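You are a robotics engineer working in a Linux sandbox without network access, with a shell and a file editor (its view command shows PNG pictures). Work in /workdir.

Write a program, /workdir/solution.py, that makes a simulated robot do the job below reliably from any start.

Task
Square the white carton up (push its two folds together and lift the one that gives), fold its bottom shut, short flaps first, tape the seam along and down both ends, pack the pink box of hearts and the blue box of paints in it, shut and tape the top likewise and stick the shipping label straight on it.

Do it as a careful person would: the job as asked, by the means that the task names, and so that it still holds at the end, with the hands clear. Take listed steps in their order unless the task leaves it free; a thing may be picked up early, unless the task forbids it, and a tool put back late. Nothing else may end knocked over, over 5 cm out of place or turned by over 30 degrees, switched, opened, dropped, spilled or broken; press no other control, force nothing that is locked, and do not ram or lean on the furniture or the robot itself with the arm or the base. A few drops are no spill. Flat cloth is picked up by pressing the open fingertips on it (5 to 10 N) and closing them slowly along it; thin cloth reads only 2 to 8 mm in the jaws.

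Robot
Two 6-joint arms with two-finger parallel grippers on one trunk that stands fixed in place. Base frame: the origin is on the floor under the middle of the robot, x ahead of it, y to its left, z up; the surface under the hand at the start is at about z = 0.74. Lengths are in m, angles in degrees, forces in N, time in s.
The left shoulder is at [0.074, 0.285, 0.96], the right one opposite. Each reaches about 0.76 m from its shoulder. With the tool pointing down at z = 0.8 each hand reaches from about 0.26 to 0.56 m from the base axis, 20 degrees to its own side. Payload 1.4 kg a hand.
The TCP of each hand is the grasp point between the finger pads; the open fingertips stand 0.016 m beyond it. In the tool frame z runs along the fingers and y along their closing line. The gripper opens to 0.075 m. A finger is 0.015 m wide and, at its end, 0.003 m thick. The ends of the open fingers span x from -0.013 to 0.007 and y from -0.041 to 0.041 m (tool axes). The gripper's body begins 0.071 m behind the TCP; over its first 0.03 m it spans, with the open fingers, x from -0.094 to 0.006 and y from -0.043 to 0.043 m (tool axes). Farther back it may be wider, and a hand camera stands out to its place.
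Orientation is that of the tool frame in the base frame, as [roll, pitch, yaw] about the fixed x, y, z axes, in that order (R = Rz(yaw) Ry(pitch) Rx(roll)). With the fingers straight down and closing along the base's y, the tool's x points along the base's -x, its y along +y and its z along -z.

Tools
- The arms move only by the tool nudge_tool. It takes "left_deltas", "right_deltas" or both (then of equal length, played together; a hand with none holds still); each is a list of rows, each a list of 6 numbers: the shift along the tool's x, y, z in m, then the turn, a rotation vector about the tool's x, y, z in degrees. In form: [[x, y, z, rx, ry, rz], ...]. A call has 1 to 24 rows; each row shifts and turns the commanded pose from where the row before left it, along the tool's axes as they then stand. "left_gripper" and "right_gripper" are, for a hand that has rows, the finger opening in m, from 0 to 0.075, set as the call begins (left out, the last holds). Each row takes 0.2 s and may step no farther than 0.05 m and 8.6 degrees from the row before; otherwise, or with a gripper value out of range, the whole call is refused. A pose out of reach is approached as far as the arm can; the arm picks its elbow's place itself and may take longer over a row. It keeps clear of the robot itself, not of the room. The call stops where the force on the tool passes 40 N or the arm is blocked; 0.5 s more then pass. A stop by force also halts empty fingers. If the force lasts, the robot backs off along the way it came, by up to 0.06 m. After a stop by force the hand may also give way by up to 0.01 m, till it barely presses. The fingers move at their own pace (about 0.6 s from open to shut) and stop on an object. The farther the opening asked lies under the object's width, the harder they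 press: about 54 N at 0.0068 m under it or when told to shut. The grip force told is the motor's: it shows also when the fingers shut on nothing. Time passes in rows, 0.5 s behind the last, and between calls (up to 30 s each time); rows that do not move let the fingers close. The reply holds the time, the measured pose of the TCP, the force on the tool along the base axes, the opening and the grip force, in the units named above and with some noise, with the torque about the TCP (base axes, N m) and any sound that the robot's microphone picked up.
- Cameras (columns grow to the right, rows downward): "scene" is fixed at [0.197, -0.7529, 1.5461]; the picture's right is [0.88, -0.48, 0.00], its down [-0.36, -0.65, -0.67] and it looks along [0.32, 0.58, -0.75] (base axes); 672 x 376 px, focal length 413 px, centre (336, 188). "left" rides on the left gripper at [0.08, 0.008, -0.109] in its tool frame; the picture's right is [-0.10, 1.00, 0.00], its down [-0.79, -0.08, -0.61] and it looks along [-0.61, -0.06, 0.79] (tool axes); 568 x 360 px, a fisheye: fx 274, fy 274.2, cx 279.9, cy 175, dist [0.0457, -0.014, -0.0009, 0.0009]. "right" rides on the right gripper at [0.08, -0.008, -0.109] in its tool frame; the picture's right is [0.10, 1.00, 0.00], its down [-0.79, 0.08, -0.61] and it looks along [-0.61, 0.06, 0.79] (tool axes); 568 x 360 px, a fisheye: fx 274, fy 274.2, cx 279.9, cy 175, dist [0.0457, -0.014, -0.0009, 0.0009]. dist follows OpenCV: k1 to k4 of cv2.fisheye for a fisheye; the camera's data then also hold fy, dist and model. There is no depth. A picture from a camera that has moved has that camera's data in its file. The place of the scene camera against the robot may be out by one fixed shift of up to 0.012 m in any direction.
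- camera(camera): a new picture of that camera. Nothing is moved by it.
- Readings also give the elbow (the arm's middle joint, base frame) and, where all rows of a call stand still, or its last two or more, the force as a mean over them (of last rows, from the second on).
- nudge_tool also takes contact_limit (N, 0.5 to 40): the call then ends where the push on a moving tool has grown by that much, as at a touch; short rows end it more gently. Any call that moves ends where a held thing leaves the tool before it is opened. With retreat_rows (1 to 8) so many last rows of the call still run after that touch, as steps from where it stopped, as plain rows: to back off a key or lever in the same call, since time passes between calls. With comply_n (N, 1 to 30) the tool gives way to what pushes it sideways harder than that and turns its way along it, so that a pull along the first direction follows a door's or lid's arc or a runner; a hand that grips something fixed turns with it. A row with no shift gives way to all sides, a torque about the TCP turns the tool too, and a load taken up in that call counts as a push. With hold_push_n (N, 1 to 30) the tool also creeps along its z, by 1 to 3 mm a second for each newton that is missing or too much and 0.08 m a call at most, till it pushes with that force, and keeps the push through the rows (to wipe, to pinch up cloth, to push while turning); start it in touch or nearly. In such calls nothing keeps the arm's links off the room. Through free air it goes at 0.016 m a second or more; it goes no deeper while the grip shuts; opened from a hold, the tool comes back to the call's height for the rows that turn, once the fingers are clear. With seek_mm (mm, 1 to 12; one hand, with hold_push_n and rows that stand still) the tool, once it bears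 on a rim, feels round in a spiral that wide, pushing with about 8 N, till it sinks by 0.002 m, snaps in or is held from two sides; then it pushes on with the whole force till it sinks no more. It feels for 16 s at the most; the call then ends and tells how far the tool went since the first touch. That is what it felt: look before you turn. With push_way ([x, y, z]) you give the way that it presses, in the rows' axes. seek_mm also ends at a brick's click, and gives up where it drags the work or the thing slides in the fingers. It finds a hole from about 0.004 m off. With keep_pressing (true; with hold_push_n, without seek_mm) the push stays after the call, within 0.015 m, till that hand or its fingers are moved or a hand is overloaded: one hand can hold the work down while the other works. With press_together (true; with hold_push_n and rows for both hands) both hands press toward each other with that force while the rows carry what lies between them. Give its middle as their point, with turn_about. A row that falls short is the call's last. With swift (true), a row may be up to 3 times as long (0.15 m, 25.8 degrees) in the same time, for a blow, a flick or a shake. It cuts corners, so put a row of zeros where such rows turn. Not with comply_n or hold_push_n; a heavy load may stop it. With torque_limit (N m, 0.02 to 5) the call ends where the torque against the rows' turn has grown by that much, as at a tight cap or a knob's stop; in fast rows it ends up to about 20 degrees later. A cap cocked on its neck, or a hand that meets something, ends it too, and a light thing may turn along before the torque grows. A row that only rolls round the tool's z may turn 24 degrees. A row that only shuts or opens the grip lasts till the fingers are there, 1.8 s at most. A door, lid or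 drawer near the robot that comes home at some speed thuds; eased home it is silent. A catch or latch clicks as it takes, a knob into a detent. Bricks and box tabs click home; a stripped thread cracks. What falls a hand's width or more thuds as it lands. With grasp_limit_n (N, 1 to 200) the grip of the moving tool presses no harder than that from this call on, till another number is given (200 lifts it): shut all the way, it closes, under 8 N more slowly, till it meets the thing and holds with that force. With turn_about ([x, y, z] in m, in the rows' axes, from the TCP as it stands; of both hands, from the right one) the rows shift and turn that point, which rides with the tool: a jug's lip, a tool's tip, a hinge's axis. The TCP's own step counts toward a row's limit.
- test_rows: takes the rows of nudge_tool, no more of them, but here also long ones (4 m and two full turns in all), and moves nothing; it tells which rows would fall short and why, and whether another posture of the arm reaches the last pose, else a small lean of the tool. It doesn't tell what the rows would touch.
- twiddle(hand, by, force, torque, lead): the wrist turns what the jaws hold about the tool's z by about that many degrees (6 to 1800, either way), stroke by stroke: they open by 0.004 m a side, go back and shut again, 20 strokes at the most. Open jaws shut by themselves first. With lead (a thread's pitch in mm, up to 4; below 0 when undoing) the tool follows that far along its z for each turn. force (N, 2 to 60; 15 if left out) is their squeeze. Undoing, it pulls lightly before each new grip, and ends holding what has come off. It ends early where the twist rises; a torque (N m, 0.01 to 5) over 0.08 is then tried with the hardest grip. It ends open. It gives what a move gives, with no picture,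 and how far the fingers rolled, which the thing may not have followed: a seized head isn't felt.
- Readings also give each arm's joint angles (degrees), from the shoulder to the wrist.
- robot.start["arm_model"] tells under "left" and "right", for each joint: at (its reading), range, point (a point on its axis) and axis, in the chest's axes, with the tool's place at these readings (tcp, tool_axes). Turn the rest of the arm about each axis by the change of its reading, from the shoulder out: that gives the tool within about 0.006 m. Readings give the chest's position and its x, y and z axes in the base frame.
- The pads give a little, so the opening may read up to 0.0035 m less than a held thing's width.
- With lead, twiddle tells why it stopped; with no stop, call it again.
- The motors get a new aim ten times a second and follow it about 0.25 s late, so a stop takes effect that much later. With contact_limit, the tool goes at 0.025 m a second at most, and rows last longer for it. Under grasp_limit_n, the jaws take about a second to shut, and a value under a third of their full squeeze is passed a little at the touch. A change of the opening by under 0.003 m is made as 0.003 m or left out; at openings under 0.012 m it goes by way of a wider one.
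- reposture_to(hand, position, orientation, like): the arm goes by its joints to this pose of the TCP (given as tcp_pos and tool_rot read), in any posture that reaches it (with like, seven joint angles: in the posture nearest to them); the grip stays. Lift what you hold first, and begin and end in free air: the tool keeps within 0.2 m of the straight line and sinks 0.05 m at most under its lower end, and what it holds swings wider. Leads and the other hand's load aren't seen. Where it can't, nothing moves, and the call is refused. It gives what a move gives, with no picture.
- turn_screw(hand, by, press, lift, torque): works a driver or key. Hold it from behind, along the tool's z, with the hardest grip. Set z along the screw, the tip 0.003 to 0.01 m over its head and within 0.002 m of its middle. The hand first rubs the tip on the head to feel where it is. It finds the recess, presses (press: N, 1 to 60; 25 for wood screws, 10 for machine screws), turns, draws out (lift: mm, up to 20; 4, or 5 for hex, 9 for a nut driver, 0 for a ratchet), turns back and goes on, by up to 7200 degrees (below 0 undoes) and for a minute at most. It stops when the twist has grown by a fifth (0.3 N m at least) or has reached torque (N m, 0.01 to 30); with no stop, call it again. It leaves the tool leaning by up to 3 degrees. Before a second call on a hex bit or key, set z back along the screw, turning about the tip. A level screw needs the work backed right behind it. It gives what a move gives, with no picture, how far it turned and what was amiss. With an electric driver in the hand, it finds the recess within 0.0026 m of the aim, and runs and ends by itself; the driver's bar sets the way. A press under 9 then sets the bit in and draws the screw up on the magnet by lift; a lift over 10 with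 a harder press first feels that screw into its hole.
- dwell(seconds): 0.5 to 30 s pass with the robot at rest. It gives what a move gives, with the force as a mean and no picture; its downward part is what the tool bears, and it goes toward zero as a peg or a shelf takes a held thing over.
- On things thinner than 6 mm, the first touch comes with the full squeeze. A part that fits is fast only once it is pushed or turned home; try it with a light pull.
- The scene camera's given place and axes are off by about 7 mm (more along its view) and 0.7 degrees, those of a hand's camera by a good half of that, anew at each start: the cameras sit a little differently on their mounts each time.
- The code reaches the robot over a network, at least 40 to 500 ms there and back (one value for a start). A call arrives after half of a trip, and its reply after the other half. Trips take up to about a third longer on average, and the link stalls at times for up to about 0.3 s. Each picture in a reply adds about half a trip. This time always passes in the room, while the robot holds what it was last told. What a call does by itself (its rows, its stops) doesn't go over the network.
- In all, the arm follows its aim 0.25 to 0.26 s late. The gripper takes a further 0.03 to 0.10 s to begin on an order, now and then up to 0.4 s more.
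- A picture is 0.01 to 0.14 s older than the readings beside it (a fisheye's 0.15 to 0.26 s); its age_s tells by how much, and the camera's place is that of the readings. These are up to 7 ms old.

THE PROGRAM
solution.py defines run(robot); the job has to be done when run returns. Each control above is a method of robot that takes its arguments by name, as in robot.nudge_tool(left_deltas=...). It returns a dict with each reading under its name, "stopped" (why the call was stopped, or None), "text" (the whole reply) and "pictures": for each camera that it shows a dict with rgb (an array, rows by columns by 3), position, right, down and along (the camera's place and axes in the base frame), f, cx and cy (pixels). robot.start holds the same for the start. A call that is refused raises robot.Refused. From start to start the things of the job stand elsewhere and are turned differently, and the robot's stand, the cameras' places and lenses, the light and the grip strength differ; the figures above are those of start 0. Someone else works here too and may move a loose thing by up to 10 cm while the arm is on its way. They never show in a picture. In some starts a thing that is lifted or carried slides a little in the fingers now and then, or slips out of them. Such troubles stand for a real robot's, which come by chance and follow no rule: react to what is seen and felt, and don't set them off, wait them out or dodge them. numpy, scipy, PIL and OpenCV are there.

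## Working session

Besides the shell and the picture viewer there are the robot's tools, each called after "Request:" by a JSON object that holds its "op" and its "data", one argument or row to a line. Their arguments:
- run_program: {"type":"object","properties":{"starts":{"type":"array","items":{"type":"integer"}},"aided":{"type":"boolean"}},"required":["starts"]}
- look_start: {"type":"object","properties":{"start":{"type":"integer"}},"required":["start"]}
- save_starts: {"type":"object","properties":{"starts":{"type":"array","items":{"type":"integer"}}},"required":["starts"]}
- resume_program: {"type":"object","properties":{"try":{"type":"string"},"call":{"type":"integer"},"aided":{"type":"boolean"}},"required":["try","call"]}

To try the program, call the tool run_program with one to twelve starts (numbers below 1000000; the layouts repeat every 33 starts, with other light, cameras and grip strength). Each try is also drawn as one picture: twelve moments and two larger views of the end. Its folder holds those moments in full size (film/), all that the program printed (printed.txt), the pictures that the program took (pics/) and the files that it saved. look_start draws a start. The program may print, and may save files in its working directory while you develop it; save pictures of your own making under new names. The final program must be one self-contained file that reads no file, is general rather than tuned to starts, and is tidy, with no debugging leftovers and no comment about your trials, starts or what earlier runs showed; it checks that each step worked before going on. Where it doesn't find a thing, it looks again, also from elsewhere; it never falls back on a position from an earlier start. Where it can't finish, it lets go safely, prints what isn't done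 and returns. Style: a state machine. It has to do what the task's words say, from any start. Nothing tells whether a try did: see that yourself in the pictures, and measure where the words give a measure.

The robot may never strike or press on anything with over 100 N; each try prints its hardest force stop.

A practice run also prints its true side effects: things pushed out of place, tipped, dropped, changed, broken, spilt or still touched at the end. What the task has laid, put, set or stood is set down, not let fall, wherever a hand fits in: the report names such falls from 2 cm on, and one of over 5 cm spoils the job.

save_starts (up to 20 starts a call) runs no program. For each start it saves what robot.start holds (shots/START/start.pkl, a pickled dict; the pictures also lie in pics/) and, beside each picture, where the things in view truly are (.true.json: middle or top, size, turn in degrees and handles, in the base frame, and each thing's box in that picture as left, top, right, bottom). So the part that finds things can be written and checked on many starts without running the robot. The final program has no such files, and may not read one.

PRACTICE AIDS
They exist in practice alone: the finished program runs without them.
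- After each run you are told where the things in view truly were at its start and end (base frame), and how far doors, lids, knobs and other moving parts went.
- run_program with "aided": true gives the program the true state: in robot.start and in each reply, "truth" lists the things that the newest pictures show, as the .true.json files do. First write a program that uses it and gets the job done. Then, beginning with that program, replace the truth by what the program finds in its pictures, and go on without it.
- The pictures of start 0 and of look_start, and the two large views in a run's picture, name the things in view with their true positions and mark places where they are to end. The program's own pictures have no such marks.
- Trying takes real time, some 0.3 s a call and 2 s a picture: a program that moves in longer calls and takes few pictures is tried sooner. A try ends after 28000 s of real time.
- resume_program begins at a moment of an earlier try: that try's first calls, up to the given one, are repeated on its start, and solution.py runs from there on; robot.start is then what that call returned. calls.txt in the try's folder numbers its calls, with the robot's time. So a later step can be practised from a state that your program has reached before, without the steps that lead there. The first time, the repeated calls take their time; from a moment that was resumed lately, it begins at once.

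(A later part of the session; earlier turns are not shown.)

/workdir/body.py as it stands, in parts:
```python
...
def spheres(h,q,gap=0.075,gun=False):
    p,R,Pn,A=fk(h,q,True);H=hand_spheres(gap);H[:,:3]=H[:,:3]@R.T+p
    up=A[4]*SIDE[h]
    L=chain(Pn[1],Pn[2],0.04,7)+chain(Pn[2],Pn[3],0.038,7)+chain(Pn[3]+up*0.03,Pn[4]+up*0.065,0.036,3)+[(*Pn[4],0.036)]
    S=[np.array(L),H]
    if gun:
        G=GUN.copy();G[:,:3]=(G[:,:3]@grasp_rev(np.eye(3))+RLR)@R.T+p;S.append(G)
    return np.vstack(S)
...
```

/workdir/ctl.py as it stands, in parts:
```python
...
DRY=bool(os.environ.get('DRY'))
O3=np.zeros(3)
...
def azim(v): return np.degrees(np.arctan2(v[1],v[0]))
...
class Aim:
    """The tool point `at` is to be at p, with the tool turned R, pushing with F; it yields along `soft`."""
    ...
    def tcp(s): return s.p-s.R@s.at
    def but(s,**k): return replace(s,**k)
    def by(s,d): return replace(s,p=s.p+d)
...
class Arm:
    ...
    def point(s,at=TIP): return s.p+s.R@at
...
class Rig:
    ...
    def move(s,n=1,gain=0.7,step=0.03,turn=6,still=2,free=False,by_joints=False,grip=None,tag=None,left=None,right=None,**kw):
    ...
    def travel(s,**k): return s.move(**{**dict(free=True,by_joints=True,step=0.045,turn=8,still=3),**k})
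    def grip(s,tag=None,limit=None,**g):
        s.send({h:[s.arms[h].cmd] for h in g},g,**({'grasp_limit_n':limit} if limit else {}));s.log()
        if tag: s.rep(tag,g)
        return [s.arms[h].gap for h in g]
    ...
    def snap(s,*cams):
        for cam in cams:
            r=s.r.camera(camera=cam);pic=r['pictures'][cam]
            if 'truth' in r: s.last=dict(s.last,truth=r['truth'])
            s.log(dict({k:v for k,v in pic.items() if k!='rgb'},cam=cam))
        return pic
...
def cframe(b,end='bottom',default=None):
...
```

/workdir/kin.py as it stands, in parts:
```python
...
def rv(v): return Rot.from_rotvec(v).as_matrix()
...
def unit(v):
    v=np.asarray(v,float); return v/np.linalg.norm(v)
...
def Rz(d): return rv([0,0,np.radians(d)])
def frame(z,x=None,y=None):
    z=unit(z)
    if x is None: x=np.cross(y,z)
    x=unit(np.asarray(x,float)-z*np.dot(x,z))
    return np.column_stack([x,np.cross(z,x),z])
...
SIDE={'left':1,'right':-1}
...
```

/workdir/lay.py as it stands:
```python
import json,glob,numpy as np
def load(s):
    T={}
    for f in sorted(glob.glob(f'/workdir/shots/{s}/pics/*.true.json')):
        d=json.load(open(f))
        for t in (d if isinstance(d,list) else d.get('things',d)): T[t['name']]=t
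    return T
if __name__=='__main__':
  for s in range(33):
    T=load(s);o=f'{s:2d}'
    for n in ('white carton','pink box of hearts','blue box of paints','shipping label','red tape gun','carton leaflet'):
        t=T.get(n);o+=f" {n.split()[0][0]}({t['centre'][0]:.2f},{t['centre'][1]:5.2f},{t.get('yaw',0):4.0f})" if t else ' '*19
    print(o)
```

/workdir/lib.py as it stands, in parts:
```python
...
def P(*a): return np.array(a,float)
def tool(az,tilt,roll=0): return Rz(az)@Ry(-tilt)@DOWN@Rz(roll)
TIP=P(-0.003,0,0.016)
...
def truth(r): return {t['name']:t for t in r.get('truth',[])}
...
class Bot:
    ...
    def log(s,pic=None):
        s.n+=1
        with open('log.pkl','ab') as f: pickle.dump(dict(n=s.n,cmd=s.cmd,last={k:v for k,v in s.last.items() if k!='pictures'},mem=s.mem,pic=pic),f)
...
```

```bash
cd /workdir
cat > t1.py <<'E'
from body import *
U=P(0,-1,0)
def aim(h,m,u,th,beta,roll):
    v=np.cross(Z,u);e=v*np.cos(np.radians(th))-Z*np.sin(np.radians(th));b=np.radians(beta);n=u*SIDE[h]
    return Aim(m-n*0.104,frame(n*np.cos(b)+e*np.sin(b),x=e*np.cos(b)-n*np.sin(b))@Rz(roll*-SIDE[h]))
h='left'
for x in (0.38,0.44):
 for TW in (150,175):
  res=[]
  for sg in (1,-1):
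   for th0 in range(50,121,10):
    for th1 in range(50,121,10):
     for r1 in range(-40,200,10):
      r0=r1-(sg*TW-(th1-th0))/np.cos(np.radians(15))
      M=[];C=[]
      for t,z in [(0,.842),(1,.812)]+[(t,.895) for t in np.linspace(0,1,5)]:
            a=aim(h,P(x,0,z),U,th0+(th1-th0)*t,15,r0+(r1-r0)*t);q,mm=ik(h,a.tcp(),a.R);M.append(mm)
            if mm<4: break
            S=spheres(h,q,0.0);C.append((S[:,2]-S[:,3]).min()-0.74)
      else: res.append((round(min(min(M)*1.5,min(C)*1000)),round(min(M)),round(C[0]*1000),round(C[1]*1000),'|',sg,th0,th1,round(r0),r1))
  print(x,TW,*sorted(res)[::-1][:5],sep='\n')
E
python3 t1.py
```

```text
0.38
150
(22, 15, 73, 46, '|', 1, 50, 50, -25, 130)
(22, 14, 73, 49, '|', 1, 50, 60, -25, 120)
(22, 14, 70, 39, '|', -1, 50, 60, 136, -30)
(22, 14, 70, 36, '|', -1, 50, 50, 135, -20)
(22, 14, 64, 35, '|', 1, 60, 50, -26, 140)
0.38
175
(21, 14, 49, 36, '|', -1, 70, 50, 140, -20)
(21, 14, 48, 39, '|', -1, 70, 60, 141, -30)
(21, 14, 46, 39, '|', -1, 60, 60, 151, -30)
(21, 14, 46, 36, '|', -1, 60, 50, 151, -20)
(21, 14, 43, 39, '|', -1, 50, 60, 162, -30)
0.44
150
(21, 14, 76, 36, '|', -1, 70, 50, 115, -20)
(21, 14, 74, 36, '|', -1, 60, 50, 125, -20)
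(21, 14, 73, 49, '|', 1, 50, 60, -25, 120)
(21, 14, 73, 46, '|', 1, 50, 50, -25, 130)
(21, 14, 72, 51, '|', 1, 50, 70, -25, 110)
0.44
175
(21, 14, 46, 36, '|', -1, 60, 50, 151, -20)
(21, 14, 43, 36, '|', -1, 50, 50, 161, -20)
(21, 14, 39, 27, '|', -1, 60, 60, 161, -20)
(21, 14, 39, 23, '|', -1, 60, 50, 161, -10)
(21, 14, 38, 29, '|', -1, 60, 70, 162, -30)
```

```bash
cd /workdir; cat > steps.py <<'E'
from ctl import *
U=P(0,-1,0)
def ways(*a): return {h:[x[h] for x in a] for h in SIDE}
def clamp(m,u,th,beta,roll,out=0.0,F=0):
    v=np.cross(Z,u);o={};b=np.radians(beta);a=np.radians(th)
    for h in SIDE:
        n=u*SIDE[h];e=v*np.cos(a)-Z*np.sin(a)
        R=frame(n*np.cos(b)+e*np.sin(b),x=e*np.cos(b)-n*np.sin(b))@Rz(-SIDE[h]*roll)
        o[h]=Aim(m-n*(0.104+out),R,TIP,n*F+Z*0.35*(F>0))
    return o
def shove(b,m,u,m2,u2):
    k=(75,38,20)
    b.travel(**clamp(m+Z*0.02,u,*k,0.04),grip={'left':0.0,'right':0.0})
    b.move(**clamp(m,u,*k,0.01));b.move(**clamp(m,u,*k,0,5),gain=0)
    b.move(**clamp(m2,u2,*k,0,5),gain=0,step=0.015,tag='drag')
    b.move(**clamp(m2,u2,*k,0.025),free=True)
def flip(b,m,u,top=0.895):
    K=lambda t: (50+12*t,15,-32+164*t)
    b.travel(**clamp(m+Z*0.01,u,*K(0),0.025),grip={'left':0.0,'right':0.0},tag='pre')
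    b.move(2,**clamp(m,u,*K(0),0.01),tag='near')
    b.move(**clamp(m,u,*K(0),0.0,3),gain=0,tag='touch')
    b.move(**clamp(m,u,*K(0),0.0,7),gain=0,tag='clamp')
    w=np.linalg.norm(b.left.point()-b.right.point())/2-0.104;hi=m*[1,1,0]+Z*top;lo=hi+Z*(0.812-top)
    b.move(**clamp(hi,u,*K(0),w,7),gain=0,step=0.015,tag='lift')
    for T in np.linspace(0,1,21)[1:].reshape(4,5):
        b.move(**ways(*[clamp(hi,u,*K(t),w,7) for t in T]),gain=0,tag='turned')
    b.snap('scene')
    b.move(**clamp(lo+Z*0.015,u,*K(1),w,7),gain=0,step=0.015,tag='low')
    b.move(**clamp(lo-Z*0.008,u,*K(1),w,7),gain=0,tag='down')
    b.move(**clamp(lo,u,*K(1),0.01),free=True,tag='ease')
    b.move(**ways(clamp(lo,u,*K(1),0.03),clamp(lo+Z*0.05,u,62,28,100,0.05),clamp(lo+Z*0.10,u,70,40,20,0.07)),free=True,tag='off');b.snap('scene')
def outward(h,p,az,tilt):
    d=unit((p-P(0.06,0.3*SIDE[h],0))*[1,1,0]);return rv(np.cross(d,Z)*np.radians(tilt))@tool(az,0)
def pick(b,p,az,top):
    a=Aim(P(p[0],p[1],top-0.004),tool(az,0),O3)
    b.travel(left=a.by(Z*0.07).but(R=outward('left',p,az,6)),grip={'left':0.075});b.move(left=a.by(Z*0.03));b.move(2,left=a,tag='at')
    print(b.grip(left=0.0,limit=15))
    b.left.weight=1;b.move(left=a.by(Z*0.06).but(R=outward('left',p,az,6)),free=True,tag='up')
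def put(b,p,az,top):
    a=Aim(P(p[0],p[1],top-0.004),tool(az,0),O3)
    b.travel(left=a.by(Z*0.06));b.move(left=a.by(Z*0.01));b.move(left=a,gain=0,tag='put');b.left.weight=0
    b.grip(left=0.075);b.move(left=a.by(Z*0.07),free=True)
def pack(b,c,u,top):
    az=azim(u);p=c*[1,1,0]-u*0.015
    A=lambda z,t: Aim(p+Z*z,outward('left',p,az,t),O3)
    b.travel(left=[Aim(P(0.36,0.25,0.965),tool(az/2,15),O3),A(0.965,20)]);b.move(left=A(0.965,20),tag='over');b.snap('left')
    b.move(left=[A(0.92,12),A(0.88,6),A(top+0.03,3)],step=0.015,tag='in');b.move(left=A(top-0.004,3),gain=0,tag='down')
    b.left.weight=0;b.grip(left=min(0.075,b.left.gap+0.016));b.snap('scene')
    b.move(left=[A(0.88,6),A(0.92,12),A(0.965,20)],step=0.02,free=True,tag='out')
E
cat > solution.py <<'E'
import sys; sys.path.insert(0,'/workdir')
from steps import *
def run(robot):
    b=Rig(robot,('050_start18',202));r=b.right;l=b.left
    if not DRY: b.snap('scene')
    c,u,v=cframe(b,default=(P(0.40,-0.10,0.914),-86))
    b.travel(left=Aim(P(0.36,0.2,0.92),tool(-20,15)))
    pick(b,P(0.339,0.122,0),27,0.78);put(b,P(0.33,0.36,0),0,0.78)
    b.travel(right=Aim(P(0.38,-0.36,0.93),tool(40,45,0)),left=Aim(P(0.40,0.14,0.94),tool(-65,60,0)))
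    m=P(0.39,0,0.842)
    shove(b,c-Z*0.06,u,m+Z*0.012,U)
    if not DRY: c,u,v=cframe(b);print(c,azim(u));m=c-Z*0.07
    flip(b,m,U)
    b.travel(right=Aim(P(0.30,-0.40,0.93),tool(0,20,0)),left=Aim(P(0.36,0.25,0.95),tool(-40,30,0)))
    b.snap('scene','left')
    if not DRY: c,u,v=cframe(b,'top');print(c,azim(u))
    else: c,u=m,U
    pick(b,P(0.33,0.36,0),0,0.78);pack(b,c,u,0.79)
    b.travel(left=Aim(P(0.36,0.25,0.95),tool(-40,20,0)))
    pick(b,P(0.488,0.243,0),8,0.775);pack(b,c,u,0.825)
    b.travel(left=Aim(P(0.36,0.15,0.99),tool(-60,20,0)));b.snap('left')
E
python3 dry.py
```

```text
 0 0] 0d F[1 0 -3] BW=92 Bb=90 Fb=90 Lb=90 Rb=90 |[0.328, -0.103, 0.861] y-86 t90
#212 put l e[0 0 0] 0d F[0 0 4] BW=92 Bb=90 Fb=90 Lb=90 Rb=90 |[0.328, -0.103, 0.861] y-86 t90
#220 drag l e[0 0 0] 0d F[1 -1 -2] r e[0 0 0] 0d F[-1 -1 1] BW=92 Bb=90 Fb=90 Lb=90 Rb=90 |[0.328, -0.103, 0.861] y-86 t90

  File "/workdir/ctl.py", line 122, in travel
    def travel(s,**k): return s.move(**{**dict(free=True,by_joints=True,step=0.045,turn=8,still=3),**k})
                              ~~~~~~^^^^^^^^^^^^^^^^^^^^^^^^^^^^^^^^^^^^^^^^^^^^^^^^^^^^^^^^^^^^^^^^^^^^
  File "/workdir/ctl.py", line 104, in move
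    Q={h:[ik(h,*s.arms[h].cmd)[0]]+s.arms[h].commands(paths[h]) for h in ways};poses={h:[] for h in ways}
                                   ~~~~~~~~~~~~~~~~~~^^^^^^^^^^
  File "/workdir/ctl.py", line 50, in commands
    if margin<0: raise RuntimeError(f'!! reach {s.name} {margin:.1f} {q.round()} {a.p.round(3)}')
                 ^^^^^^^^^^^^^^^^^^^^^^^^^^^^^^^^^^^^^^^^^^^^^^^^^^^^^^^^^^^^^^^^^^^^^^^^^^^^^^^^
RuntimeError: !! reach left -1.6 [   1.   27.  150.  -39.   16. -120.] [0.39  0.129 0.852]
```

```bash
cd /workdir; python3 - <<'E'
from steps import *
from body import *
for k,out,z in (((50,15,-32),0,.842),((50,15,-32),0.01,.842),((50,15,-20),0.01,.842),((45,15,-20),0.01,.842),((50,25,-15),0.025,.85),((56,15,50),0,.895),((62,15,132),0,.895),((62,15,145),0,.812),((62,15,145),0.03,.812)):
  for dy in (0,0.015):
    a=clamp(P(0.39,dy,z),U,*k,out)['left'];q,m=ik('left',a.tcp(),a.R);S=spheres('left',q,0);print(k,out,dy,q.round(),round(m),((S[:,2]-S[:,3]).min()-.74).round(3))
E
```

```text
(50, 15, -32) 0 0 [   6.   33.  152.  -58.   20. -107.] 11 0.079
(50, 15, -32) 0 0.015 [   3.   31.  151.  -50.   17. -114.] 4 0.079
(50, 15, -32) 0.01 0 [   4.   31.  151.  -53.   18. -112.] 6 0.079
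(50, 15, -32) 0.01 0.015 [   1.   30.  150.  -42.   16. -120.] -2 0.079
(50, 15, -20) 0.01 0 [  4.  29. 151. -50.  18. -99.] 16 0.066
(50, 15, -20) 0.01 0.015 [   1.   28.  149.  -40.   16. -107.] 11 0.066
(45, 15, -20) 0.01 0 [   4.   32.  152.  -59.   18. -100.] 16 0.071
(45, 15, -20) 0.01 0.015 [   1.   30.  151.  -49.   16. -107.] 11 0.071
(50, 25, -15) 0.025 0 [  5.  17. 154. -38.  29. -97.] 21 0.088
(50, 25, -15) 0.025 0.015 [   2.   16.  153.  -32.   26. -102.] 16 0.088
(56, 15, 50) 0 0 [  5.  17. 136. -19.  18. -27.] 16 0.079
(56, 15, 50) 0 0.015 [  2.  17. 134. -11.  16. -34.] 14 0.079
(62, 15, 132) 0 0 [  2.  30. 126. -11.  16.  49.] 14 0.116
(62, 15, 132) 0 0.015 [ -0.  30. 124.  -1.  15.  41.] 13 0.116
(62, 15, 145) 0 0 [  2.  48. 126. -28.  16.  61.] 14 0.02
(62, 15, 145) 0 0.015 [ -1.  48. 124. -18.  15.  53.] 13 0.02
(62, 15, 145) 0.03 0 [ -3.  48. 121.  -6.  14.  43.] 12 0.02
(62, 15, 145) 0.03 0.015 [ -6.  49. 117.   7.  13.  33.] 11 0.02
```

```bash
cd /workdir; sed -i "s/K=lambda t: (50+12\*t,15,-32+164\*t)/K=lambda t: (48+14*t,15,-20+152*t)/; s/clamp(m+Z\*0.01,u,\*K(0),0.025)/clamp(m+Z*0.01,u,50,25,-10,0.025)/" steps.py; python3 dry.py
```

```text
dry ok
```

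Request:
{"op": "resume_program", "data": {
  "try": "050_start18",
  "call": 202,
  "aided": true
}}

```text
start 18: the program ran to its end; ended at 528 s after 70 calls; force stops 0; side effects: blue box of paints was let fall 4 cm into its place; picture: runs/054_start18/film.png
truly, at the start (base frame, m): white carton middle [0.378, -0.111, 0.742], turned -94.0 degrees; pink box of hearts middle [0.339, 0.121, 0.76], turned 117.0 degrees; white carton inside top [0.334, -0.108, 0.813], turned -94.0 degrees; blue box of paints middle [0.488, 0.243, 0.757], turned -82.0 degrees; shipping label middle [0.629, 0.124, 0.815], turned -79.0 degrees; white carton front bottom flap middle [0.292, -0.105, 0.742], turned to 0.0 degrees (shut 90.0, open 0.0); white carton left bottom flap middle [0.298, -0.076, 0.748], turned to 0.0 degrees (shut 90.0, open 0.0); white carton back bottom flap middle [0.283, -0.245, 0.751], turned to 0.0 degrees (shut 90.0, open 0.0); white carton left wall middle [0.38, -0.081, 0.748], turned to 2.0 degrees (shut 90.0, open 0.0); white carton back wall middle [0.37, -0.25, 0.751], turned to 178.0 degrees (shut 90.0, open 0.0); white carton right bottom flap middle [0.285, -0.275, 0.744], turned to -0.0 degrees (shut 90.0, open 0.0); white carton right wall middle [0.368, -0.281, 0.744], turned to 2.0 degrees (shut 90.0, open 0.0); white carton left top flap middle [0.463, -0.086, 0.748], turned to 0.0 degrees (shut 90.0, open 0.0); white carton front top flap middle [0.465, -0.116, 0.742], turned to 0.0 degrees (shut 90.0, open 0.0); white carton back top flap middle [0.456, -0.256, 0.751], turned to 0.0 degrees (shut 90.0, open 0.0); red tape gun middle [0.455, -0.464, 0.769], turned 21.0 degrees
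truly, at the end (base frame, m): white carton middle [0.446, 0.005, 0.793], turned -88.0 degrees; pink box of hearts middle [0.341, 0.289, 0.76], turned 92.0 degrees; blue box of paints middle [0.368, 0.016, 0.765], turned -176.0 degrees; shipping label middle [0.63, 0.124, 0.815], turned -79.0 degrees; white carton left top flap middle [0.371, 0.102, 0.875], turned to 1.3 degrees (shut 90.0, open 0.0); red tape gun middle [0.37, -0.473, 0.769], turned 65.0 degrees; white carton back top flap middle [0.303, -0.004, 0.879], turned to 0.7 degrees (shut 90.0, open 0.0); white carton front top flap middle [0.446, 0.005, 0.879], turned to -0.9 degrees (shut 90.0, open 0.0); white carton left wall middle [0.371, 0.103, 0.793], turned to 88.2 degrees (shut 90.0, open 0.0); white carton back wall middle [0.303, -0.004, 0.792], turned to 91.8 degrees (shut 90.0, open 0.0); white carton right top flap middle [0.378, -0.101, 0.875], turned to -0.0 degrees (shut 90.0, open 0.0); white carton back bottom flap middle [0.338, -0.002, 0.742], turned to 89.9 degrees (shut 90.0, open 0.0); white carton right wall middle [0.378, -0.101, 0.793], turned to 88.2 degrees (shut 90.0, open 0.0); white carton right bottom flap middle [0.376, -0.065, 0.746], turned to 89.8 degrees (shut 90.0, open 0.0); label feeder middle [0.662, 0.13, 0.777], turned -79.0 degrees
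truly, parts that move: white carton front bottom flap turns from 90 (shut) to 0 (open) degrees: 0 at the start, 0 to 90.3 on the way, 90.1 at the end; white carton left bottom flap turns from 90 (shut) to 0 (open) degrees: 0 at the start, 0 to 89.9 on the way, 89.8 at the end; white carton back bottom flap turns from 90 (shut) to 0 (open) degrees: 0 at the start, 0 to 90 on the way, 89.9 at the end; white carton left wall turns from 90 (shut) to 0 (open) degrees: 2 at the start, 2 to 88.2 on the way, 88.2 at the end; white carton back wall turns from 90 (shut) to 0 (open) degrees: 178 at the start, 91.8 to 178 on the way, 91.8 at the end; white carton right bottom flap turns from 90 (shut) to 0 (open) degrees: -0 at the start, -0 to 89.9 on the way, 89.8 at the end; white carton right wall turns from 90 (shut) to 0 (open) degrees: 2 at the start, 2 to 88.2 on the way, 88.2 at the end; white carton left top flap turns from 90 (shut) to 0 (open) degrees: 0 at the start, 0 to 3.2 on the way, 1.3 at the end
b=90 Rb=90 |[0.314, 0.001, 0.861] y-88 t90
#226 touch l e[-5 -2 3] 1d F[0 -1 0] r e[-6 2 2] 1d F[1 3 0] BW=92 Bb=90 Fb=90 Lb=90 Rb=90 |[0.314, 0.002, 0.861] y-89 t90
#227 clamp l e[-1 -3 4] 1d F[0 -5 0] r e[-3 3 3] 1d F[0 6 0] BW=92 Bb=90 Fb=90 Lb=90 Rb=90 |[0.318, 0.002, 0.862] y-89 t90
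#228 lift l e[-1 -1 4] 1d F[0 -6 0] r e[0 0 0] 1d F[0 8 0] BW=92 Bb=90 Fb=90 Lb=90 Rb=90 |[0.319, 0.001, 0.914] y-88 t91
#229 turned l e[-2 -1 0] 1d F[0 -5 2] r e[2 -1 -2] 0d F[0 7 1] BW=92 Bb=90 Fb=90 Lb=90 Rb=90 |[0.344, -0.001, 0.949] y-87 t132
#230 turned l e[-1 -1 0] 0d F[-1 -5 1] r e[1 -1 -2] 1d F[-1 7 1] BW=92 Bb=90 Fb=90 Lb=90 Rb=90 |[0.389, 0.001, 0.962] y-87 t173
#231 turned l e[-1 0 0] 0d F[-1 -5 0] r e[-2 0 -3] 0d F[0 6 1] BW=92 Bb=90 Fb=90 Lb=90 Rb=90 |[0.43, 0.003, 0.94] y-88 t146
#232 turned l e[-1 1 2] 1d F[0 -6 0] r e[2 -2 -2] 1d F[0 8 1] BW=92 Bb=90 Fb=90 Lb=90 Rb=90 |[0.45, 0.006, 0.9] y-88 t105
#234 low l e[-2 1 3] 1d F[1 -6 0] r e[1 -1 0] 0d F[0 7 1] BW=92 Bb=90 Fb=90 Lb=90 |[0.45, 0.006, 0.834] y-88 t105
#235 down l e[-1 1 3] 1d F[1 -7 1] r e[1 0 6] 1d F[0 8 0] BW=92 Bb=90 Fb=90 Lb=90 |[0.447, 0.006, 0.795] y-88 t90
#236 ease l e[0 -1 1] 0d F[-1 1 0] r e[0 0 -2] 0d F[-1 -1 -1] BW=92 Bb=90 Fb=90 Lb=90 |[0.447, 0.006, 0.792] y-88 t90
#237 off l e[0 0 1] 0d F[0 0 0] r e[-1 -1 -2] 1d F[0 0 0] BW=92 Bb=90 Fb=90 Lb=90 |[0.447, 0.006, 0.792] y-88 t90
[0.3755 0.0015 0.843 ] -88.28164199834454
#245 at l e[1 0 0] 0d F[0 0 0] BW=92 Rb=90 |[0.447, 0.006, 0.792] y-88 t90
[0.0]
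#247 up l e[-2 0 2] 0d F[0 0 -2] BW=92 Rb=90 |[0.447, 0.006, 0.792] y-88 t90
#249 over l e[0 -3 5] 1d F[1 0 -2] BW=92 Rb=90 |[0.447, 0.006, 0.792] y-88 t90
#251 in l e[-2 1 1] 0d F[0 0 -2] BW=92 Bb=90 Fb=90 Lb=90 Rb=90 |[0.447, 0.006, 0.792] y-88 t90
#252 down l e[-2 8 11] 2d F[1 -1 -7] BW=92 Bb=90 Fb=90 Lb=90 Rb=90 Lt=3 |[0.447, 0.006, 0.793] y-88 t90
#255 out l e[0 0 0] 0d F[0 0 0] BW=92 Bb=90 Fb=90 Lb=90 |[0.447, 0.005, 0.792] y-88 t90
#260 at l e[3 -1 1] 1d F[0 0 -1] BW=92 Bb=90 Fb=90 Lb=90 |[0.447, 0.005, 0.792] y-88 t90
[0.0483]
#262 up l e[1 -1 4] 1d F[0 0 -1] BW=92 Bb=90 Fb=90 Lb=90 |[0.447, 0.005, 0.792] y-88 t90
#264 over l e[-3 -1 0] 0d F[1 0 -1] BW=92 Bb=90 Fb=90 Lb=90 |[0.447, 0.005, 0.792] y-88 t90
#266 in l e[-2 0 2] 0d F[1 0 -2] BW=92 Bb=90 Fb=90 Lb=90 Rb=90 |[0.447, 0.005, 0.792] y-88 t90
#267 down l e[-3 1 -2] 1d F[1 0 -1] BW=92 Bb=90 Fb=90 Lb=90 Rb=90 |[0.447, 0.005, 0.792] y-88 t90
#270 out l e[-4 1 -1] 1d F[1 0 -1] BW=92 Bb=90 Fb=90 Lb=90 |[0.446, 0.005, 0.793] y-88 t90
```

```bash
cd /workdir; ./lp 9 -c 3 -s 0.8
```

```text
(no output)
```

View /workdir/v/m.png

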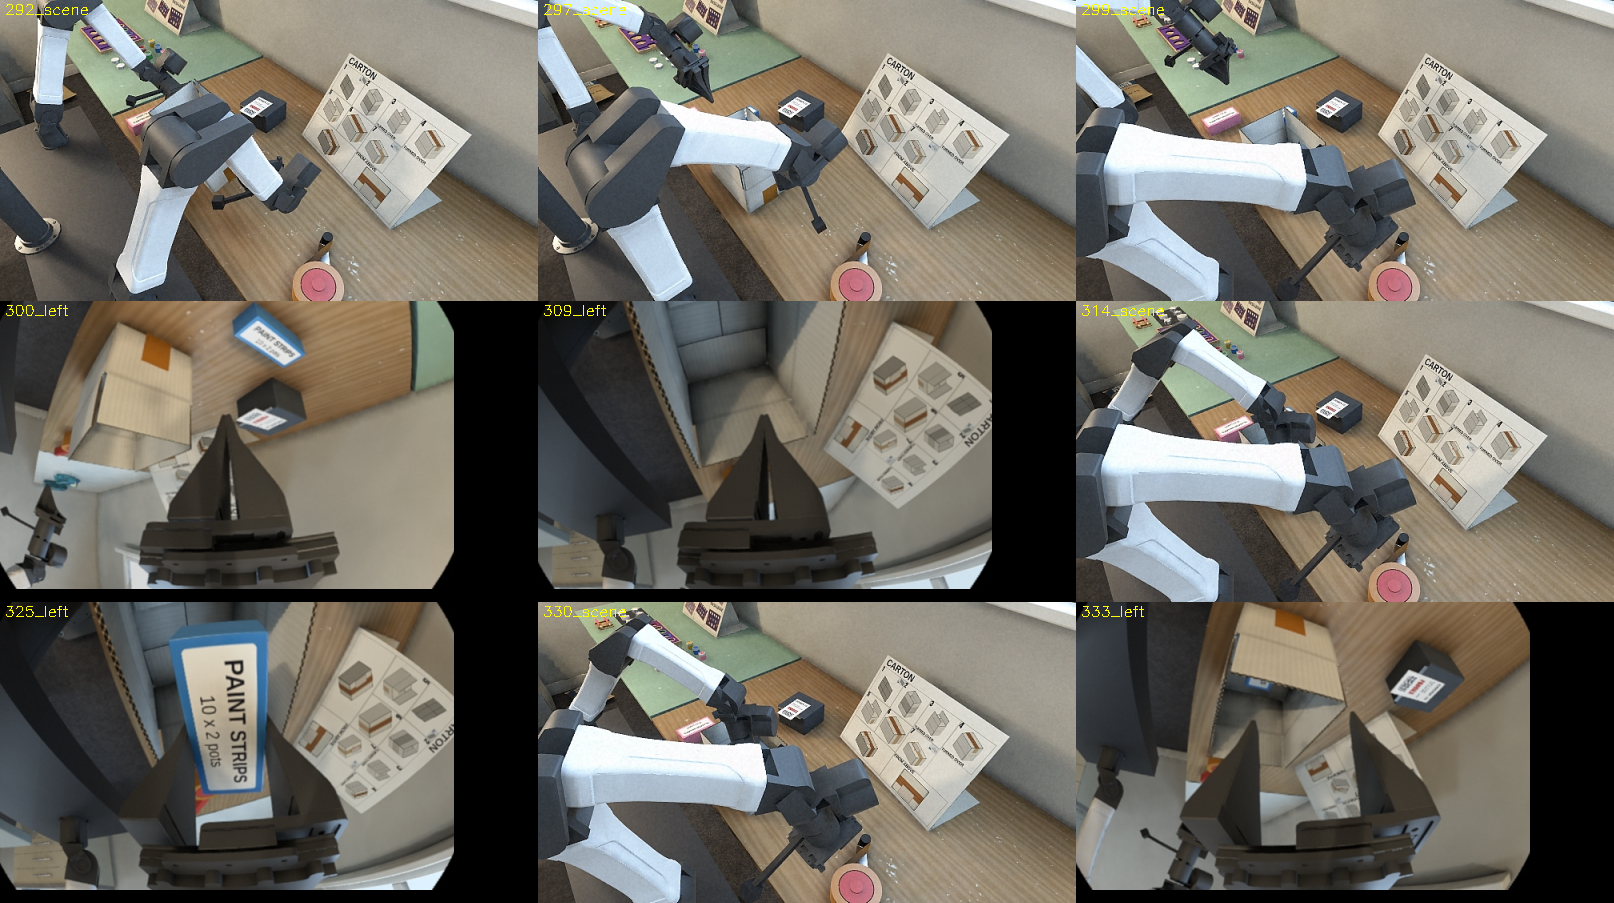

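```bash
cd /workdir; ./pr 1 8; python3 - <<'E'
import pickle
from lib import *
f=open('runs/054_start18/log.pkl','rb');prev=None
while True:
    try: e=pickle.load(f)
    except EOFError: break
    t=truth(e['last']).get('pink box of hearts')
    s=t and (t['centre'],t['yaw'],t['tilt'])
    if s!=prev: print(e['n'],s,e['last'].get('left_tcp_pos'),e['last'].get('left_finger_gap'),e['last'].get('left_gripper_force'))
    prev=s
E
```

```text
#208 at l e[5 -2 0] 1d F[0 0 0] BW=92 Bb=90 Fb=90 Lb=90 Rb=90 |[0.328, -0.103, 0.861] y-86 t90
[0.056]
#210 up l e[-5 3 -3] 1d F[1 0 1] BW=92 Bb=90 Fb=90 Lb=90 Rb=90 |[0.328, -0.103, 0.861] y-86 t90
#213 put l e[-1 -1 2] 0d F[0 0 -2] BW=92 Bb=90 Fb=90 Lb=90 Rb=90 |[0.328, -0.103, 0.861] y-86 t90
#221 drag l e[0 1 -1] 0d F[0 -4 2] r e[-1 2 1] 1d F[1 6 -1] BW=92 Bb=90 Fb=90 Lb=90 Rb=90 |[0.314, 0.001, 0.861] y-88 t90
[0.386 0.001 0.912] -88.28164199834454
#223 pre l e[-4 -1 -3] 1d F[-2 2 2] r e[-2 -1 -4] 1d F[1 1 0] BW=92 Bb=90 Fb=90 Lb=90 Rb=90 |[0.314, 0.001, 0.861] y-88 t90
#225 near l e[-1 -1 1] 0d F[-1 2 1] r e[1 0 1] 0d F[0 0 1] BW=92 Bb=90 Fb=90 Lb=90 Rb=90 |[0.314, 0.001, 0.861] y-88 t90
203 ([0.339, 0.122, 0.76], 117.0, 0) [0.3959, 0.1124, 0.9468] 0.0749 0.0
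209 ([0.342, 0.117, 0.76], 118.0, 0) [0.3435, 0.121, 0.7771] 0.056 11.9
210 ([0.333, 0.119, 0.816], 119.0, 6) [0.3345, 0.1247, 0.8333] 0.055 15.3
211 ([0.323, 0.359, 0.816], 93.0, 2) [0.3253, 0.3593, 0.8341] 0.055 15.5
212 ([0.324, 0.358, 0.767], 92.0, 2) [0.3263, 0.3575, 0.785] 0.055 15.8
213 ([0.326, 0.358, 0.761], 92.0, 1) [0.329, 0.3592, 0.7784] 0.055 15.1
214 ([0.326, 0.359, 0.76], 92.0, 0) [0.3329, 0.3606, 0.7782] 0.0749 0.0
242 ([0.341, 0.289, 0.76], 92.0, 0) [0.3261, 0.3607, 0.8466] 0.0749 0.1
```

```bash
cd /workdir
for r in 031 038 039 040 046 048; do echo "## $r"; cat runs/${r}_start18/solution.py | grep -v "^import\|^from"; done; sed -n 80,140p lib.py
```

```text
## 031
def run(robot):
    b=Bot(robot,('030_start18',46))
    fr=lambda: cframe(b) if not DRY else (P(0.398,-0.02,0.916),Rz(-50)[:,0],Rz(40)[:,0])
    b.grip(left=0.04)
    p,R=b.cmd['left']
    b.go(left=[tip(p*[1,1,0]+Z*1.025,tool(-50,45))],tag='up')
    p,R=b.cmd['right'];b.go(right=(p-Z*0.02,R),tag='press')
    c,u,v=fr();phi=azim(u)
    h0=c-u*0.102-Z*0.004;r0=b.tip('right')
    R=rv(-v*np.radians(22))@tool(phi+90,20)
    s=np.sign(-u@R[:,1]);AT=TIP+P(0,s*0.0375,0)
    at=lambda i,z: (lambda: tip(h0+u*((b.tip('right')-r0)@u+i)+Z*z,R,AT))
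    b.go(left=jway(b,'left',at(-0.03,0.11)()),grip={'left':0.075})
    track(b,'left',[at(i,z) for i,z in ((-0.025,0.055),(-0.01,0.055),(0.005,0.055),(0.02,0.052),(0.033,0.045),(0.043,0.033),(0.05,0.018),(0.05,0),(0.048,-0.015),(0.046,-0.028),(0.046,0.0),(0.04,0.04))],at=AT,tag='n')
    b.snap('scene','left')
## 038
def run(robot):
    b=Bot(robot,('034_start18',72))
    st=[P(0.40,-0.055,0.916),-90]
    fr=lambda: cframe(b) if not DRY else (st[0],Rz(st[1])[:,0],Rz(st[1]+90)[:,0])
    c2=st[0];v2=P(1,0,0)
    p=b.tip('left');b.grip(left=0.02);b.go(left=tip(p+Z*0.005,tool(-42,48)));b.grip(left=0.0)
    b.go(left=tip(c2+v2*0.072+Z*0.025,tool(-93,48)),step=0.02,turn=4,tag='turned')
    b.grip(left=0.04);b.go(left=tip(c2+v2*0.072+Z*0.1,tool(-90,60)));b.go(left=tip(c2+P(0,0.2,0.1),tool(-80,55)),tag='off')
    c,u,v=fr()
    if u[1]>0: u=-u;v=-v
    H={'left':(-1,-1),'right':(1,1)};T=65
    A=lambda lam,g,**k: {h:rollaim(c,u,*H[h],lam,T,g,**k) for h in H}
    out=lambda a,d: Aim(a.p-a.R[:,2]*d,a.R,a.at)
    pre=A(0,0.05,ip=0.025,z=0.045)
    b.go(**{h:jway(b,h,poseof(out(pre[h],0.08))) for h in H},grip={h:0.05 for h in H})
    servo(b,2,**{h:out(pre[h],0.07) for h in H},tag='pre')
    servo(b,1,**A(0,0.05,ip=0.025,z=0.045,ins=0.035),tag='in')
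    servo(b,2,**A(0,0.05,ip=0.025,F=5),tag='down',gain=0.5)
    b.snap('left','right')
    servo(b,1,**A(0,0.024,F=6),grip={h:0.024 for h in H},tag='close',gain=0.5)
    for lam in (15,30,45,58,68):
        servo(b,1,**A(lam,0.024,F=6),tag=lam,gain=0.5)
    b.snap('left','right','scene')
    servo(b,1,**A(50,0.04,F=3),grip={h:0.04 for h in H},tag='back',gain=0.5)
    servo(b,1,**{h:out(a,0.08) for h,a in A(50,0.04,z=0.005).items()},tag='out',reset=H)
## 039
def run(robot):
    b=Bot(robot,('038_start18',79))
    st=[P(0.397,-0.053,0.916),-90]
    fr=lambda: cframe(b) if not DRY else (st[0],Rz(st[1])[:,0],Rz(st[1]+90)[:,0])
    c,u,v=fr()
    if u[1]>0: u=-u;v=-v
    H={'left':(-1,1),'right':(1,-1)};T=68
    def A(lam,g,soft=False,ins=0.035,**k):
        o={h:rollaim2(c,u,*H[h],lam,T,g,ins=ins,yaw=-lam*0.15*(h=='left'),**k) for h in H}
        for a in o.values(): a.soft=[Z] if soft else []
        return o
    out=lambda a,d: Aim(a.p-a.R[:,2]*d,a.R,a.at)
    pre=A(0,0.05,ip=0.025,z=0.045)
    b.go(**{h:jway(b,h,poseof(out(pre[h],0.08))) for h in H},grip={h:0.05 for h in H})
    servo(b,2,**{h:out(pre[h],0.07) for h in H},tag='pre')
    servo(b,1,**A(0,0.05,ip=0.025,z=0.045))
    servo(b,1,**A(0,0.05,ip=0.025,F=4),gain=0.5)
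    servo(b,2,**A(0,0.05,True,ip=0.025,F=8),tag='down',gain=0.5)
    servo(b,1,**A(0,0.022,True,F=8),grip={h:0.022 for h in H},tag='close',gain=0.5)
    for lam in (20,40,55,70,82):
        servo(b,1,**A(lam,0.022,True,F=8),tag=lam,gain=0.5)
    b.snap('left','right')
    servo(b,1,**A(65,0.036,True,F=4),grip={h:0.036 for h in H},tag='back',gain=0.5)
    servo(b,1,**{h:out(a,0.07) for h,a in A(65,0.036,z=0.005).items()},tag='out',reset=H)
    c,u,v=fr()
    if u[1]>0: u=-u;v=-v
    R=tool(azim(u),45);p=c-u*0.02
    b.go(right=jway(b,'right',tip(P(0.36,-0.32,1.0),tool(10,30))),left=jway(b,'left',tip(p-u*0.13+Z*0.085,R)))
    b.go(left=tip(p+Z*0.08,R),grip={'left':0.075})
    servo(b,2,left=Aim(p+Z*0.07,R),tag='over',reset=H)
    for z,F in ((0.04,4),(0.025,8),(0.012,11),(0.003,14)): servo(b,1,left=Aim(p+Z*z,R,F=-Z*F),gain=0.5,tag=z)
    b.snap('left','scene')
## 040
def run(robot):
    b=Bot(robot,('039_start18',92))
    c,u,v=P(0.397,-0.053,0.914),P(0,-1,0),P(1,0,0)
    H={'left':(-1,1),'right':(1,-1)};T=68
    def A(lam,g,soft=False,ins=0.035,**k):
        o={h:rollaim2(c,u,*H[h],lam,T,g,ins=ins,yaw=-lam*0.15*(h=='left'),**k) for h in H}
        for a in o.values(): a.soft=[Z] if soft else []
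        return o
    out=lambda a,d: Aim(a.p-a.R[:,2]*d,a.R,a.at)
    hold=A(82,0.022,True,F=8)['right']
    servo(b,1,left=A(45,0.03,True,F=5)['left'],right=hold,grip={'left':0.03},gain=0.5,reset=['left'],tag='unroll')
    servo(b,1,left=A(10,0.05,ip=0.03,z=0.005)['left'],right=hold,grip={'left':0.05},gain=0.5,tag='unroll')
    R=tool(-90,60)
    servo(b,1,left=Aim(c-u*0.06+v*0.04+Z*0.058,R),right=hold,grip={'left':0.075},tag='up',reset=['left'])
    if not DRY: c2,u2,v2=cframe(b)
    else: c2,u2,v2=c,u,v
    if u2[1]>0: u2=-u2;v2=-v2
    R=tool(azim(u2),55);p=c2-u2*0.03
    servo(b,2,left=Aim(p+Z*0.056,R),right=hold,tag='over')
    for z,F in ((0.04,2),(0.028,4)): servo(b,1,left=Aim(p+Z*z,R,F=-Z*F),right=hold,tag=z)
    b.snap('left')
    L=Aim(p+Z*0.028,R,F=-Z*5)
    servo(b,1,left=L,right=A(82,0.034,True,F=2)['right'],grip={'right':0.034},tag='ropen',reset=['right'])
    servo(b,1,left=L,right=out(A(82,0.034,z=0.003)['right'],0.06),tag='rout',reset=['right'])
    for z,F in ((0.016,8),(0.006,11),(0.002,14)): servo(b,1,left=Aim(p+Z*z,R,F=-Z*F),grip={'left':0.06},tag=z)
    servo(b,2,left=Aim(p,R,F=-Z*15,soft=[Z]),tag='hold')
    b.go(right=jway(b,'right',tip(P(0.36,-0.32,1.0),tool(10,30))))
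    b.snap('left','scene')
## 046
def run(robot):
    b=Rig(robot,('040_start18',110));r=b.right;l=b.left
    c=P(0.394,-0.058,0.914);u=Rz(-87)[:,0];v=np.cross(Z,u);d=-u
    A=lambda a,z,g,F=O3,soft=(): gaim(c+u*a+Z*z,d,g,F,soft)
    H=Aim(c-u*0.03,tool(-87,55),F=-Z*15,soft=[Z]);l.aim=H;l.bias[:]=0
    b.move(left=H.but(F=-Z*6),grip={'left':0.075},gain=0.3)
    b.move(2,left=H.but(F=-Z*10).by(-u*0.035),gain=0.5,tag='slide')
    b.move(left=H.by(-u*0.035),gain=0.5,tag='hold')
    G=Rz(21);p=P(0.373,-0.513,0.769)+0.037*G[:,0]
    g=Aim(p,grasp_rev(np.eye(3))*1,O3).but(R=grasp_rev(G,3))
    nat=Aim(p,tool(21,10),O3)
    b.travel(right=nat.by(Z*0.08),grip={'right':0.06});b.move(2,right=nat.by(Z*0.03));b.move(2,right=nat,tag='nat')
    b.grip(right=0.0,limit=200);r.weight=4.5;r.cg=nat.R.T@G@P(0.075,0.02,0);print(gun(b))
    G2=Rz(65);p2=P(0.36,-0.53,0.769);nat2=Aim(p2,tool(65,10),O3)
    b.move(right=[nat.by(Z*0.03),nat2.by(Z*0.03)],free=True);b.move(2,right=nat2.by(Z*0.012),tag='turned');r.weight=1;b.move(right=nat2,gain=0);r.weight=0
    b.grip(right=0.06);b.move(right=nat2.by(Z*0.08),free=True);b.snap('scene');print(gun(b))
    if not DRY: G2=Rz(gun(b)[1]);p2=P(*gun(b)[3][0])+0.037*G2[:,0]
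    g=Aim(p2,grasp_rev(G2),O3)
    b.travel(right=g.by(Z*0.08));b.move(2,right=g.by(Z*0.035));b.move(2,right=g,tag='rev')
    b.grip(right=0.0);r.weight=4.5;r.cg=g.R.T@G2@P(0.075,0.02,0);print(gun(b))
    b.move(right=g.by(Z*0.12),free=True)
    b.travel(right=A(0.2,0.03,-15));b.move(2,right=A(0.14,-0.05,-15),tag='pre');print(gun(b))
    b.move(right=A(0.122,-0.05,-15))
    b.move(right=A(0.115,-0.05,-15,d*4),gain=0.3,tag='touch')
    for z in (-0.03,-0.012): b.move(right=A(0.115,z,-15,d*4,[u]),gain=0.5,tag=z)
    for a,z,F in ((0.115,0.002,2.5),(0.11,0.012,1.5),(0.1,0.016,1.5)): b.move(right=A(a,z,-15,d*F),gain=0.5,tag=(a,z))
    b.move(right=A(0.085,0.015,-12,d*1.5-Z*5),gain=0.5,tag='on')
    for a in (0.055,0.025): b.move(right=A(a,0.015,-10,d*1.5-Z*7,[Z]),gain=0.5,tag=a)
    h=l.here();l.aim=h
    b.move(left=[h.by(Z*0.02),h.by(Z*0.03-u*0.14)],free=True)
    b.travel(left=Aim(P(0.40,0.42,0.84),tool(-60,45)),tag='away')
    for a,g in ((-0.005,5),(-0.035,20),(-0.06,35),(-0.08,48)): b.move(right=A(a,0.015,g,d*1.5-Z*7,[Z]),gain=0.5,tag=a)
    b.snap('scene')
    z0=r.point(RLR)[2]-c[2]
    for a in np.arange(-0.095,-0.132,-0.008):
        b.move(right=A(a,z0,55,d*1.5-Z*4),gain=0,tag=round(a,3))
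        if r.point(RLR)[2]-c[2]<z0-0.01: break
    b.snap('scene','left')
    a=(r.point(RLR)-c)@u+0.002
    for z in (-0.03,-0.045,-0.06): b.move(right=A(a,z,58,-Z*1.5),gain=0.4,tag=z)
    b.snap('scene','left')
    for g in (50,42,34,26):
        b.move(right=A(a-0.003,-0.06,g,-Z*1.5),gain=0.3,tag=g)
        if 'snap' in ''.join(b.heard): break
    b.move(right=A(a-0.015,-0.05,g),tag='off');b.move(right=A(a-0.015,0.06,g),tag='off')
    b.snap('scene','left')
## 048
def run(robot):
    b=Rig(robot,('046_start18',137));r=b.right;l=b.left
    c=P(0.394,-0.058,0.914);u=Rz(-87)[:,0];v=np.cross(Z,u);d=-u
    A=lambda a,z,g,F=O3,soft=(): gaim(c+u*a+Z*z,d,g,F,soft)
    rol=lambda: np.array([u,v,Z])@(r.point(RLR)-c)
    H=Aim(c,tool(-87,55),F=-Z*15,soft=[Z])
    b.move(2,left=H.but(F=-Z*9),gain=0.5,grip={'left':0.045},tag='slide');b.move(left=H,gain=0.5,tag='hold')
    b.move(2,right=A(0.14,-0.05,-15),tag='pre')
    b.move(right=A(0.122,-0.05,-15))
    b.move(right=A(0.115,-0.05,-15,d*4),gain=0.3,tag='touch')
    for z in (-0.03,-0.014): b.move(right=A(0.115,z,-15,d*4,[u]),gain=0.5,tag=z)
    a=rol()[0]
    b.move(right=A(a,-0.012,-15,d*1.5),gain=0.5,tag='ease')
    for i in range(4):
        b.move(right=A(a,0.018,-15,Z*1),gain=0.7,tag='up')
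        if rol()[2]>0.014: break
    b.move(right=A(a-0.02,0.018,-15,d*1),gain=0.5,tag='over')
    b.move(right=A(a-0.025,0.015,-15,-Z*10),gain=0.3,tag='on')
    b.move(right=A(0.06,0.015,-12,d*1.5-Z*10,[Z]),gain=0.5,tag='top')
    b.snap('scene')
    h=l.here();l.aim=h
    b.move(left=[h.by(Z*0.02),h.by(Z*0.03-u*0.2)],free=True)
    b.travel(left=Aim(P(0.40,0.33,0.82),tool(-85,40)),tag='away')
    for a,g in ((0.03,-5),(-0.005,5),(-0.035,20),(-0.06,35),(-0.08,48)): b.move(right=A(a,0.015,g,d*1.5-Z*10,[Z]),gain=0.5,tag=a)
    z0=rol()[2]
    for a in np.arange(-0.092,-0.132,-0.006):
        b.move(right=A(a,z0,55,d*1.5-Z*5),gain=0,tag=round(a,3))
        if rol()[2]<z0-0.005: break
    a=rol()[0]+0.002
    for z in (-0.015,-0.03,-0.045,-0.06): b.move(right=A(a,z,58,-Z*1.5),gain=0.4,tag=z)
    b.snap('left')
    for g in (50,42,34,26):
        b.move(right=A(a-0.003,-0.06,g,-Z*1.5),gain=0.3,tag=g)
        if 'snap' in ''.join(b.heard): break
    b.move(right=A(a-0.02,-0.05,g),tag='off');b.move(right=A(a-0.02,0.06,g),tag='off')
    b.snap('left')
    b.travel(right=[A(0,0.07,10),A(0.2,0.05,-10)])
    G2=Rz(65);p2=P(0.36,-0.53,0.769);g=Aim(p2,grasp_rev(G2),O3)
    b.travel(right=g.by(Z*0.12));b.move(2,right=g.by(Z*0.012));r.weight=1;b.move(right=g,gain=0);r.weight=0
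    b.grip(right=0.06);b.move(right=g.by(Z*0.1),free=True);print(gun(b))
    b.travel(left=Aim(P(0.40,0.10,0.94),tool(-85,55)),grip={'left':0.075});b.snap('left')
    b.travel(left=Aim(P(0.40,0.10,0.90),tool(-110,60)));b.snap('left','scene')
            s.log()
            if s.last['stopped']: break
        if tag is not None: s.rep(tag,W)
        return s.last['stopped']
    def grip(s,tag=None,**g):
        kw={k:g.pop(k) for k in list(g) if k not in SIDE}
        s.go(**{h:s.cmd[h] for h in g},grip=g,still=0,tag=tag,**kw)
        return [s.last[h+'_finger_gap'] for h in g]
    def rep(s,tag,hands=SIDE):
        print(f"#{s.n} {tag}",' '.join(f"{h[0]}{s.tip(h).round(3)} F{wrench(s,h).round(1)}" for h in hands),brief(s.last))
    def fix(s,left=None,right=None,n=2,tag=None,**kw):
        A={h:a for h,a in (('left',left),('right',right)) if a is not None}
        for i in range(n):
            W={}
            for h,(p,R) in A.items():
                pm,Rm=s.pose(h);pc,Rc=s.cmd[h]
                W[h]=(pc+(p-pm),R@Rm.T@Rc)
            s.go(**W,tag=tag if i==n-1 else None,**kw)
    def dwell(s,t,tag=None):
        s.last=s.r.dwell(seconds=t);s.log()
        if tag: s.rep(tag)
    def snap(s,*cams):
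        for cam in cams:
            r=s.r.camera(camera=cam)
            pic=r['pictures'][cam]
            if 'truth' in r: s.last=dict(s.last,truth=r['truth'])
            s.log(dict({k:v for k,v in pic.items() if k!='rgb'},cam=cam))
        return pic
CAP=np.array([3,4.5,4,14,12,10.])
class Aim:
    "a tool point `at` is to be at p with the tool turned R; it pushes with F and yields along `soft`"
    def __init__(s,p,R,at=TIP,F=(0,0,0),soft=(),W=0,cg=TIP): s.W=W;s.cg=cg;s.p=np.asarray(p,float);s.R=R;s.at=np.asarray(at,float);s.F=np.asarray(F,float);s.soft=soft
    def q(s,b,h):
        p=s.p.copy()
        for n in s.soft: p+=n*((b.tip(h,s.at)-p)@n)
        return ik(h,p-s.R@s.at,s.R)[0]
    def ff(s,h,q): return np.degrees(jac(h,q).T@np.r_[s.F+s.W*Z,np.cross(s.R@s.at,s.F)+np.cross(s.R@s.cg,s.W*Z)]/KP)
def servo(b,n=1,gain=0.8,tag=None,reset=(),step=0.02,**A):
    B=b.mem.setdefault('bias',{})
    for h in reset: B[h]=np.zeros(6)
    kw={k:A.pop(k) for k in list(A) if k not in SIDE}
    for i in range(n):
        W={}
        for h,a in A.items():
            q=a.q(b,h);W[h]=fk(h,q+a.ff(h,q)+B.setdefault(h,np.zeros(6)))
        st=b.go(**W,step=step,still=1,**kw)
        for h,a in A.items():
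            B[h]=np.clip(B[h]+gain*(a.q(b,h)-ik(h,*b.pose(h))[0]),-CAP,CAP)
        if st: break
    if tag is not None:
        b.rep(tag,A)
        print('     err',' '.join(f"{h[0]}{((b.tip(h,a.at)-a.p)*1000).round()} {np.degrees(np.linalg.norm(logR(a.R.T@b.pose(h)[1]))):.0f}d" for h,a in A.items()))
    return st
```

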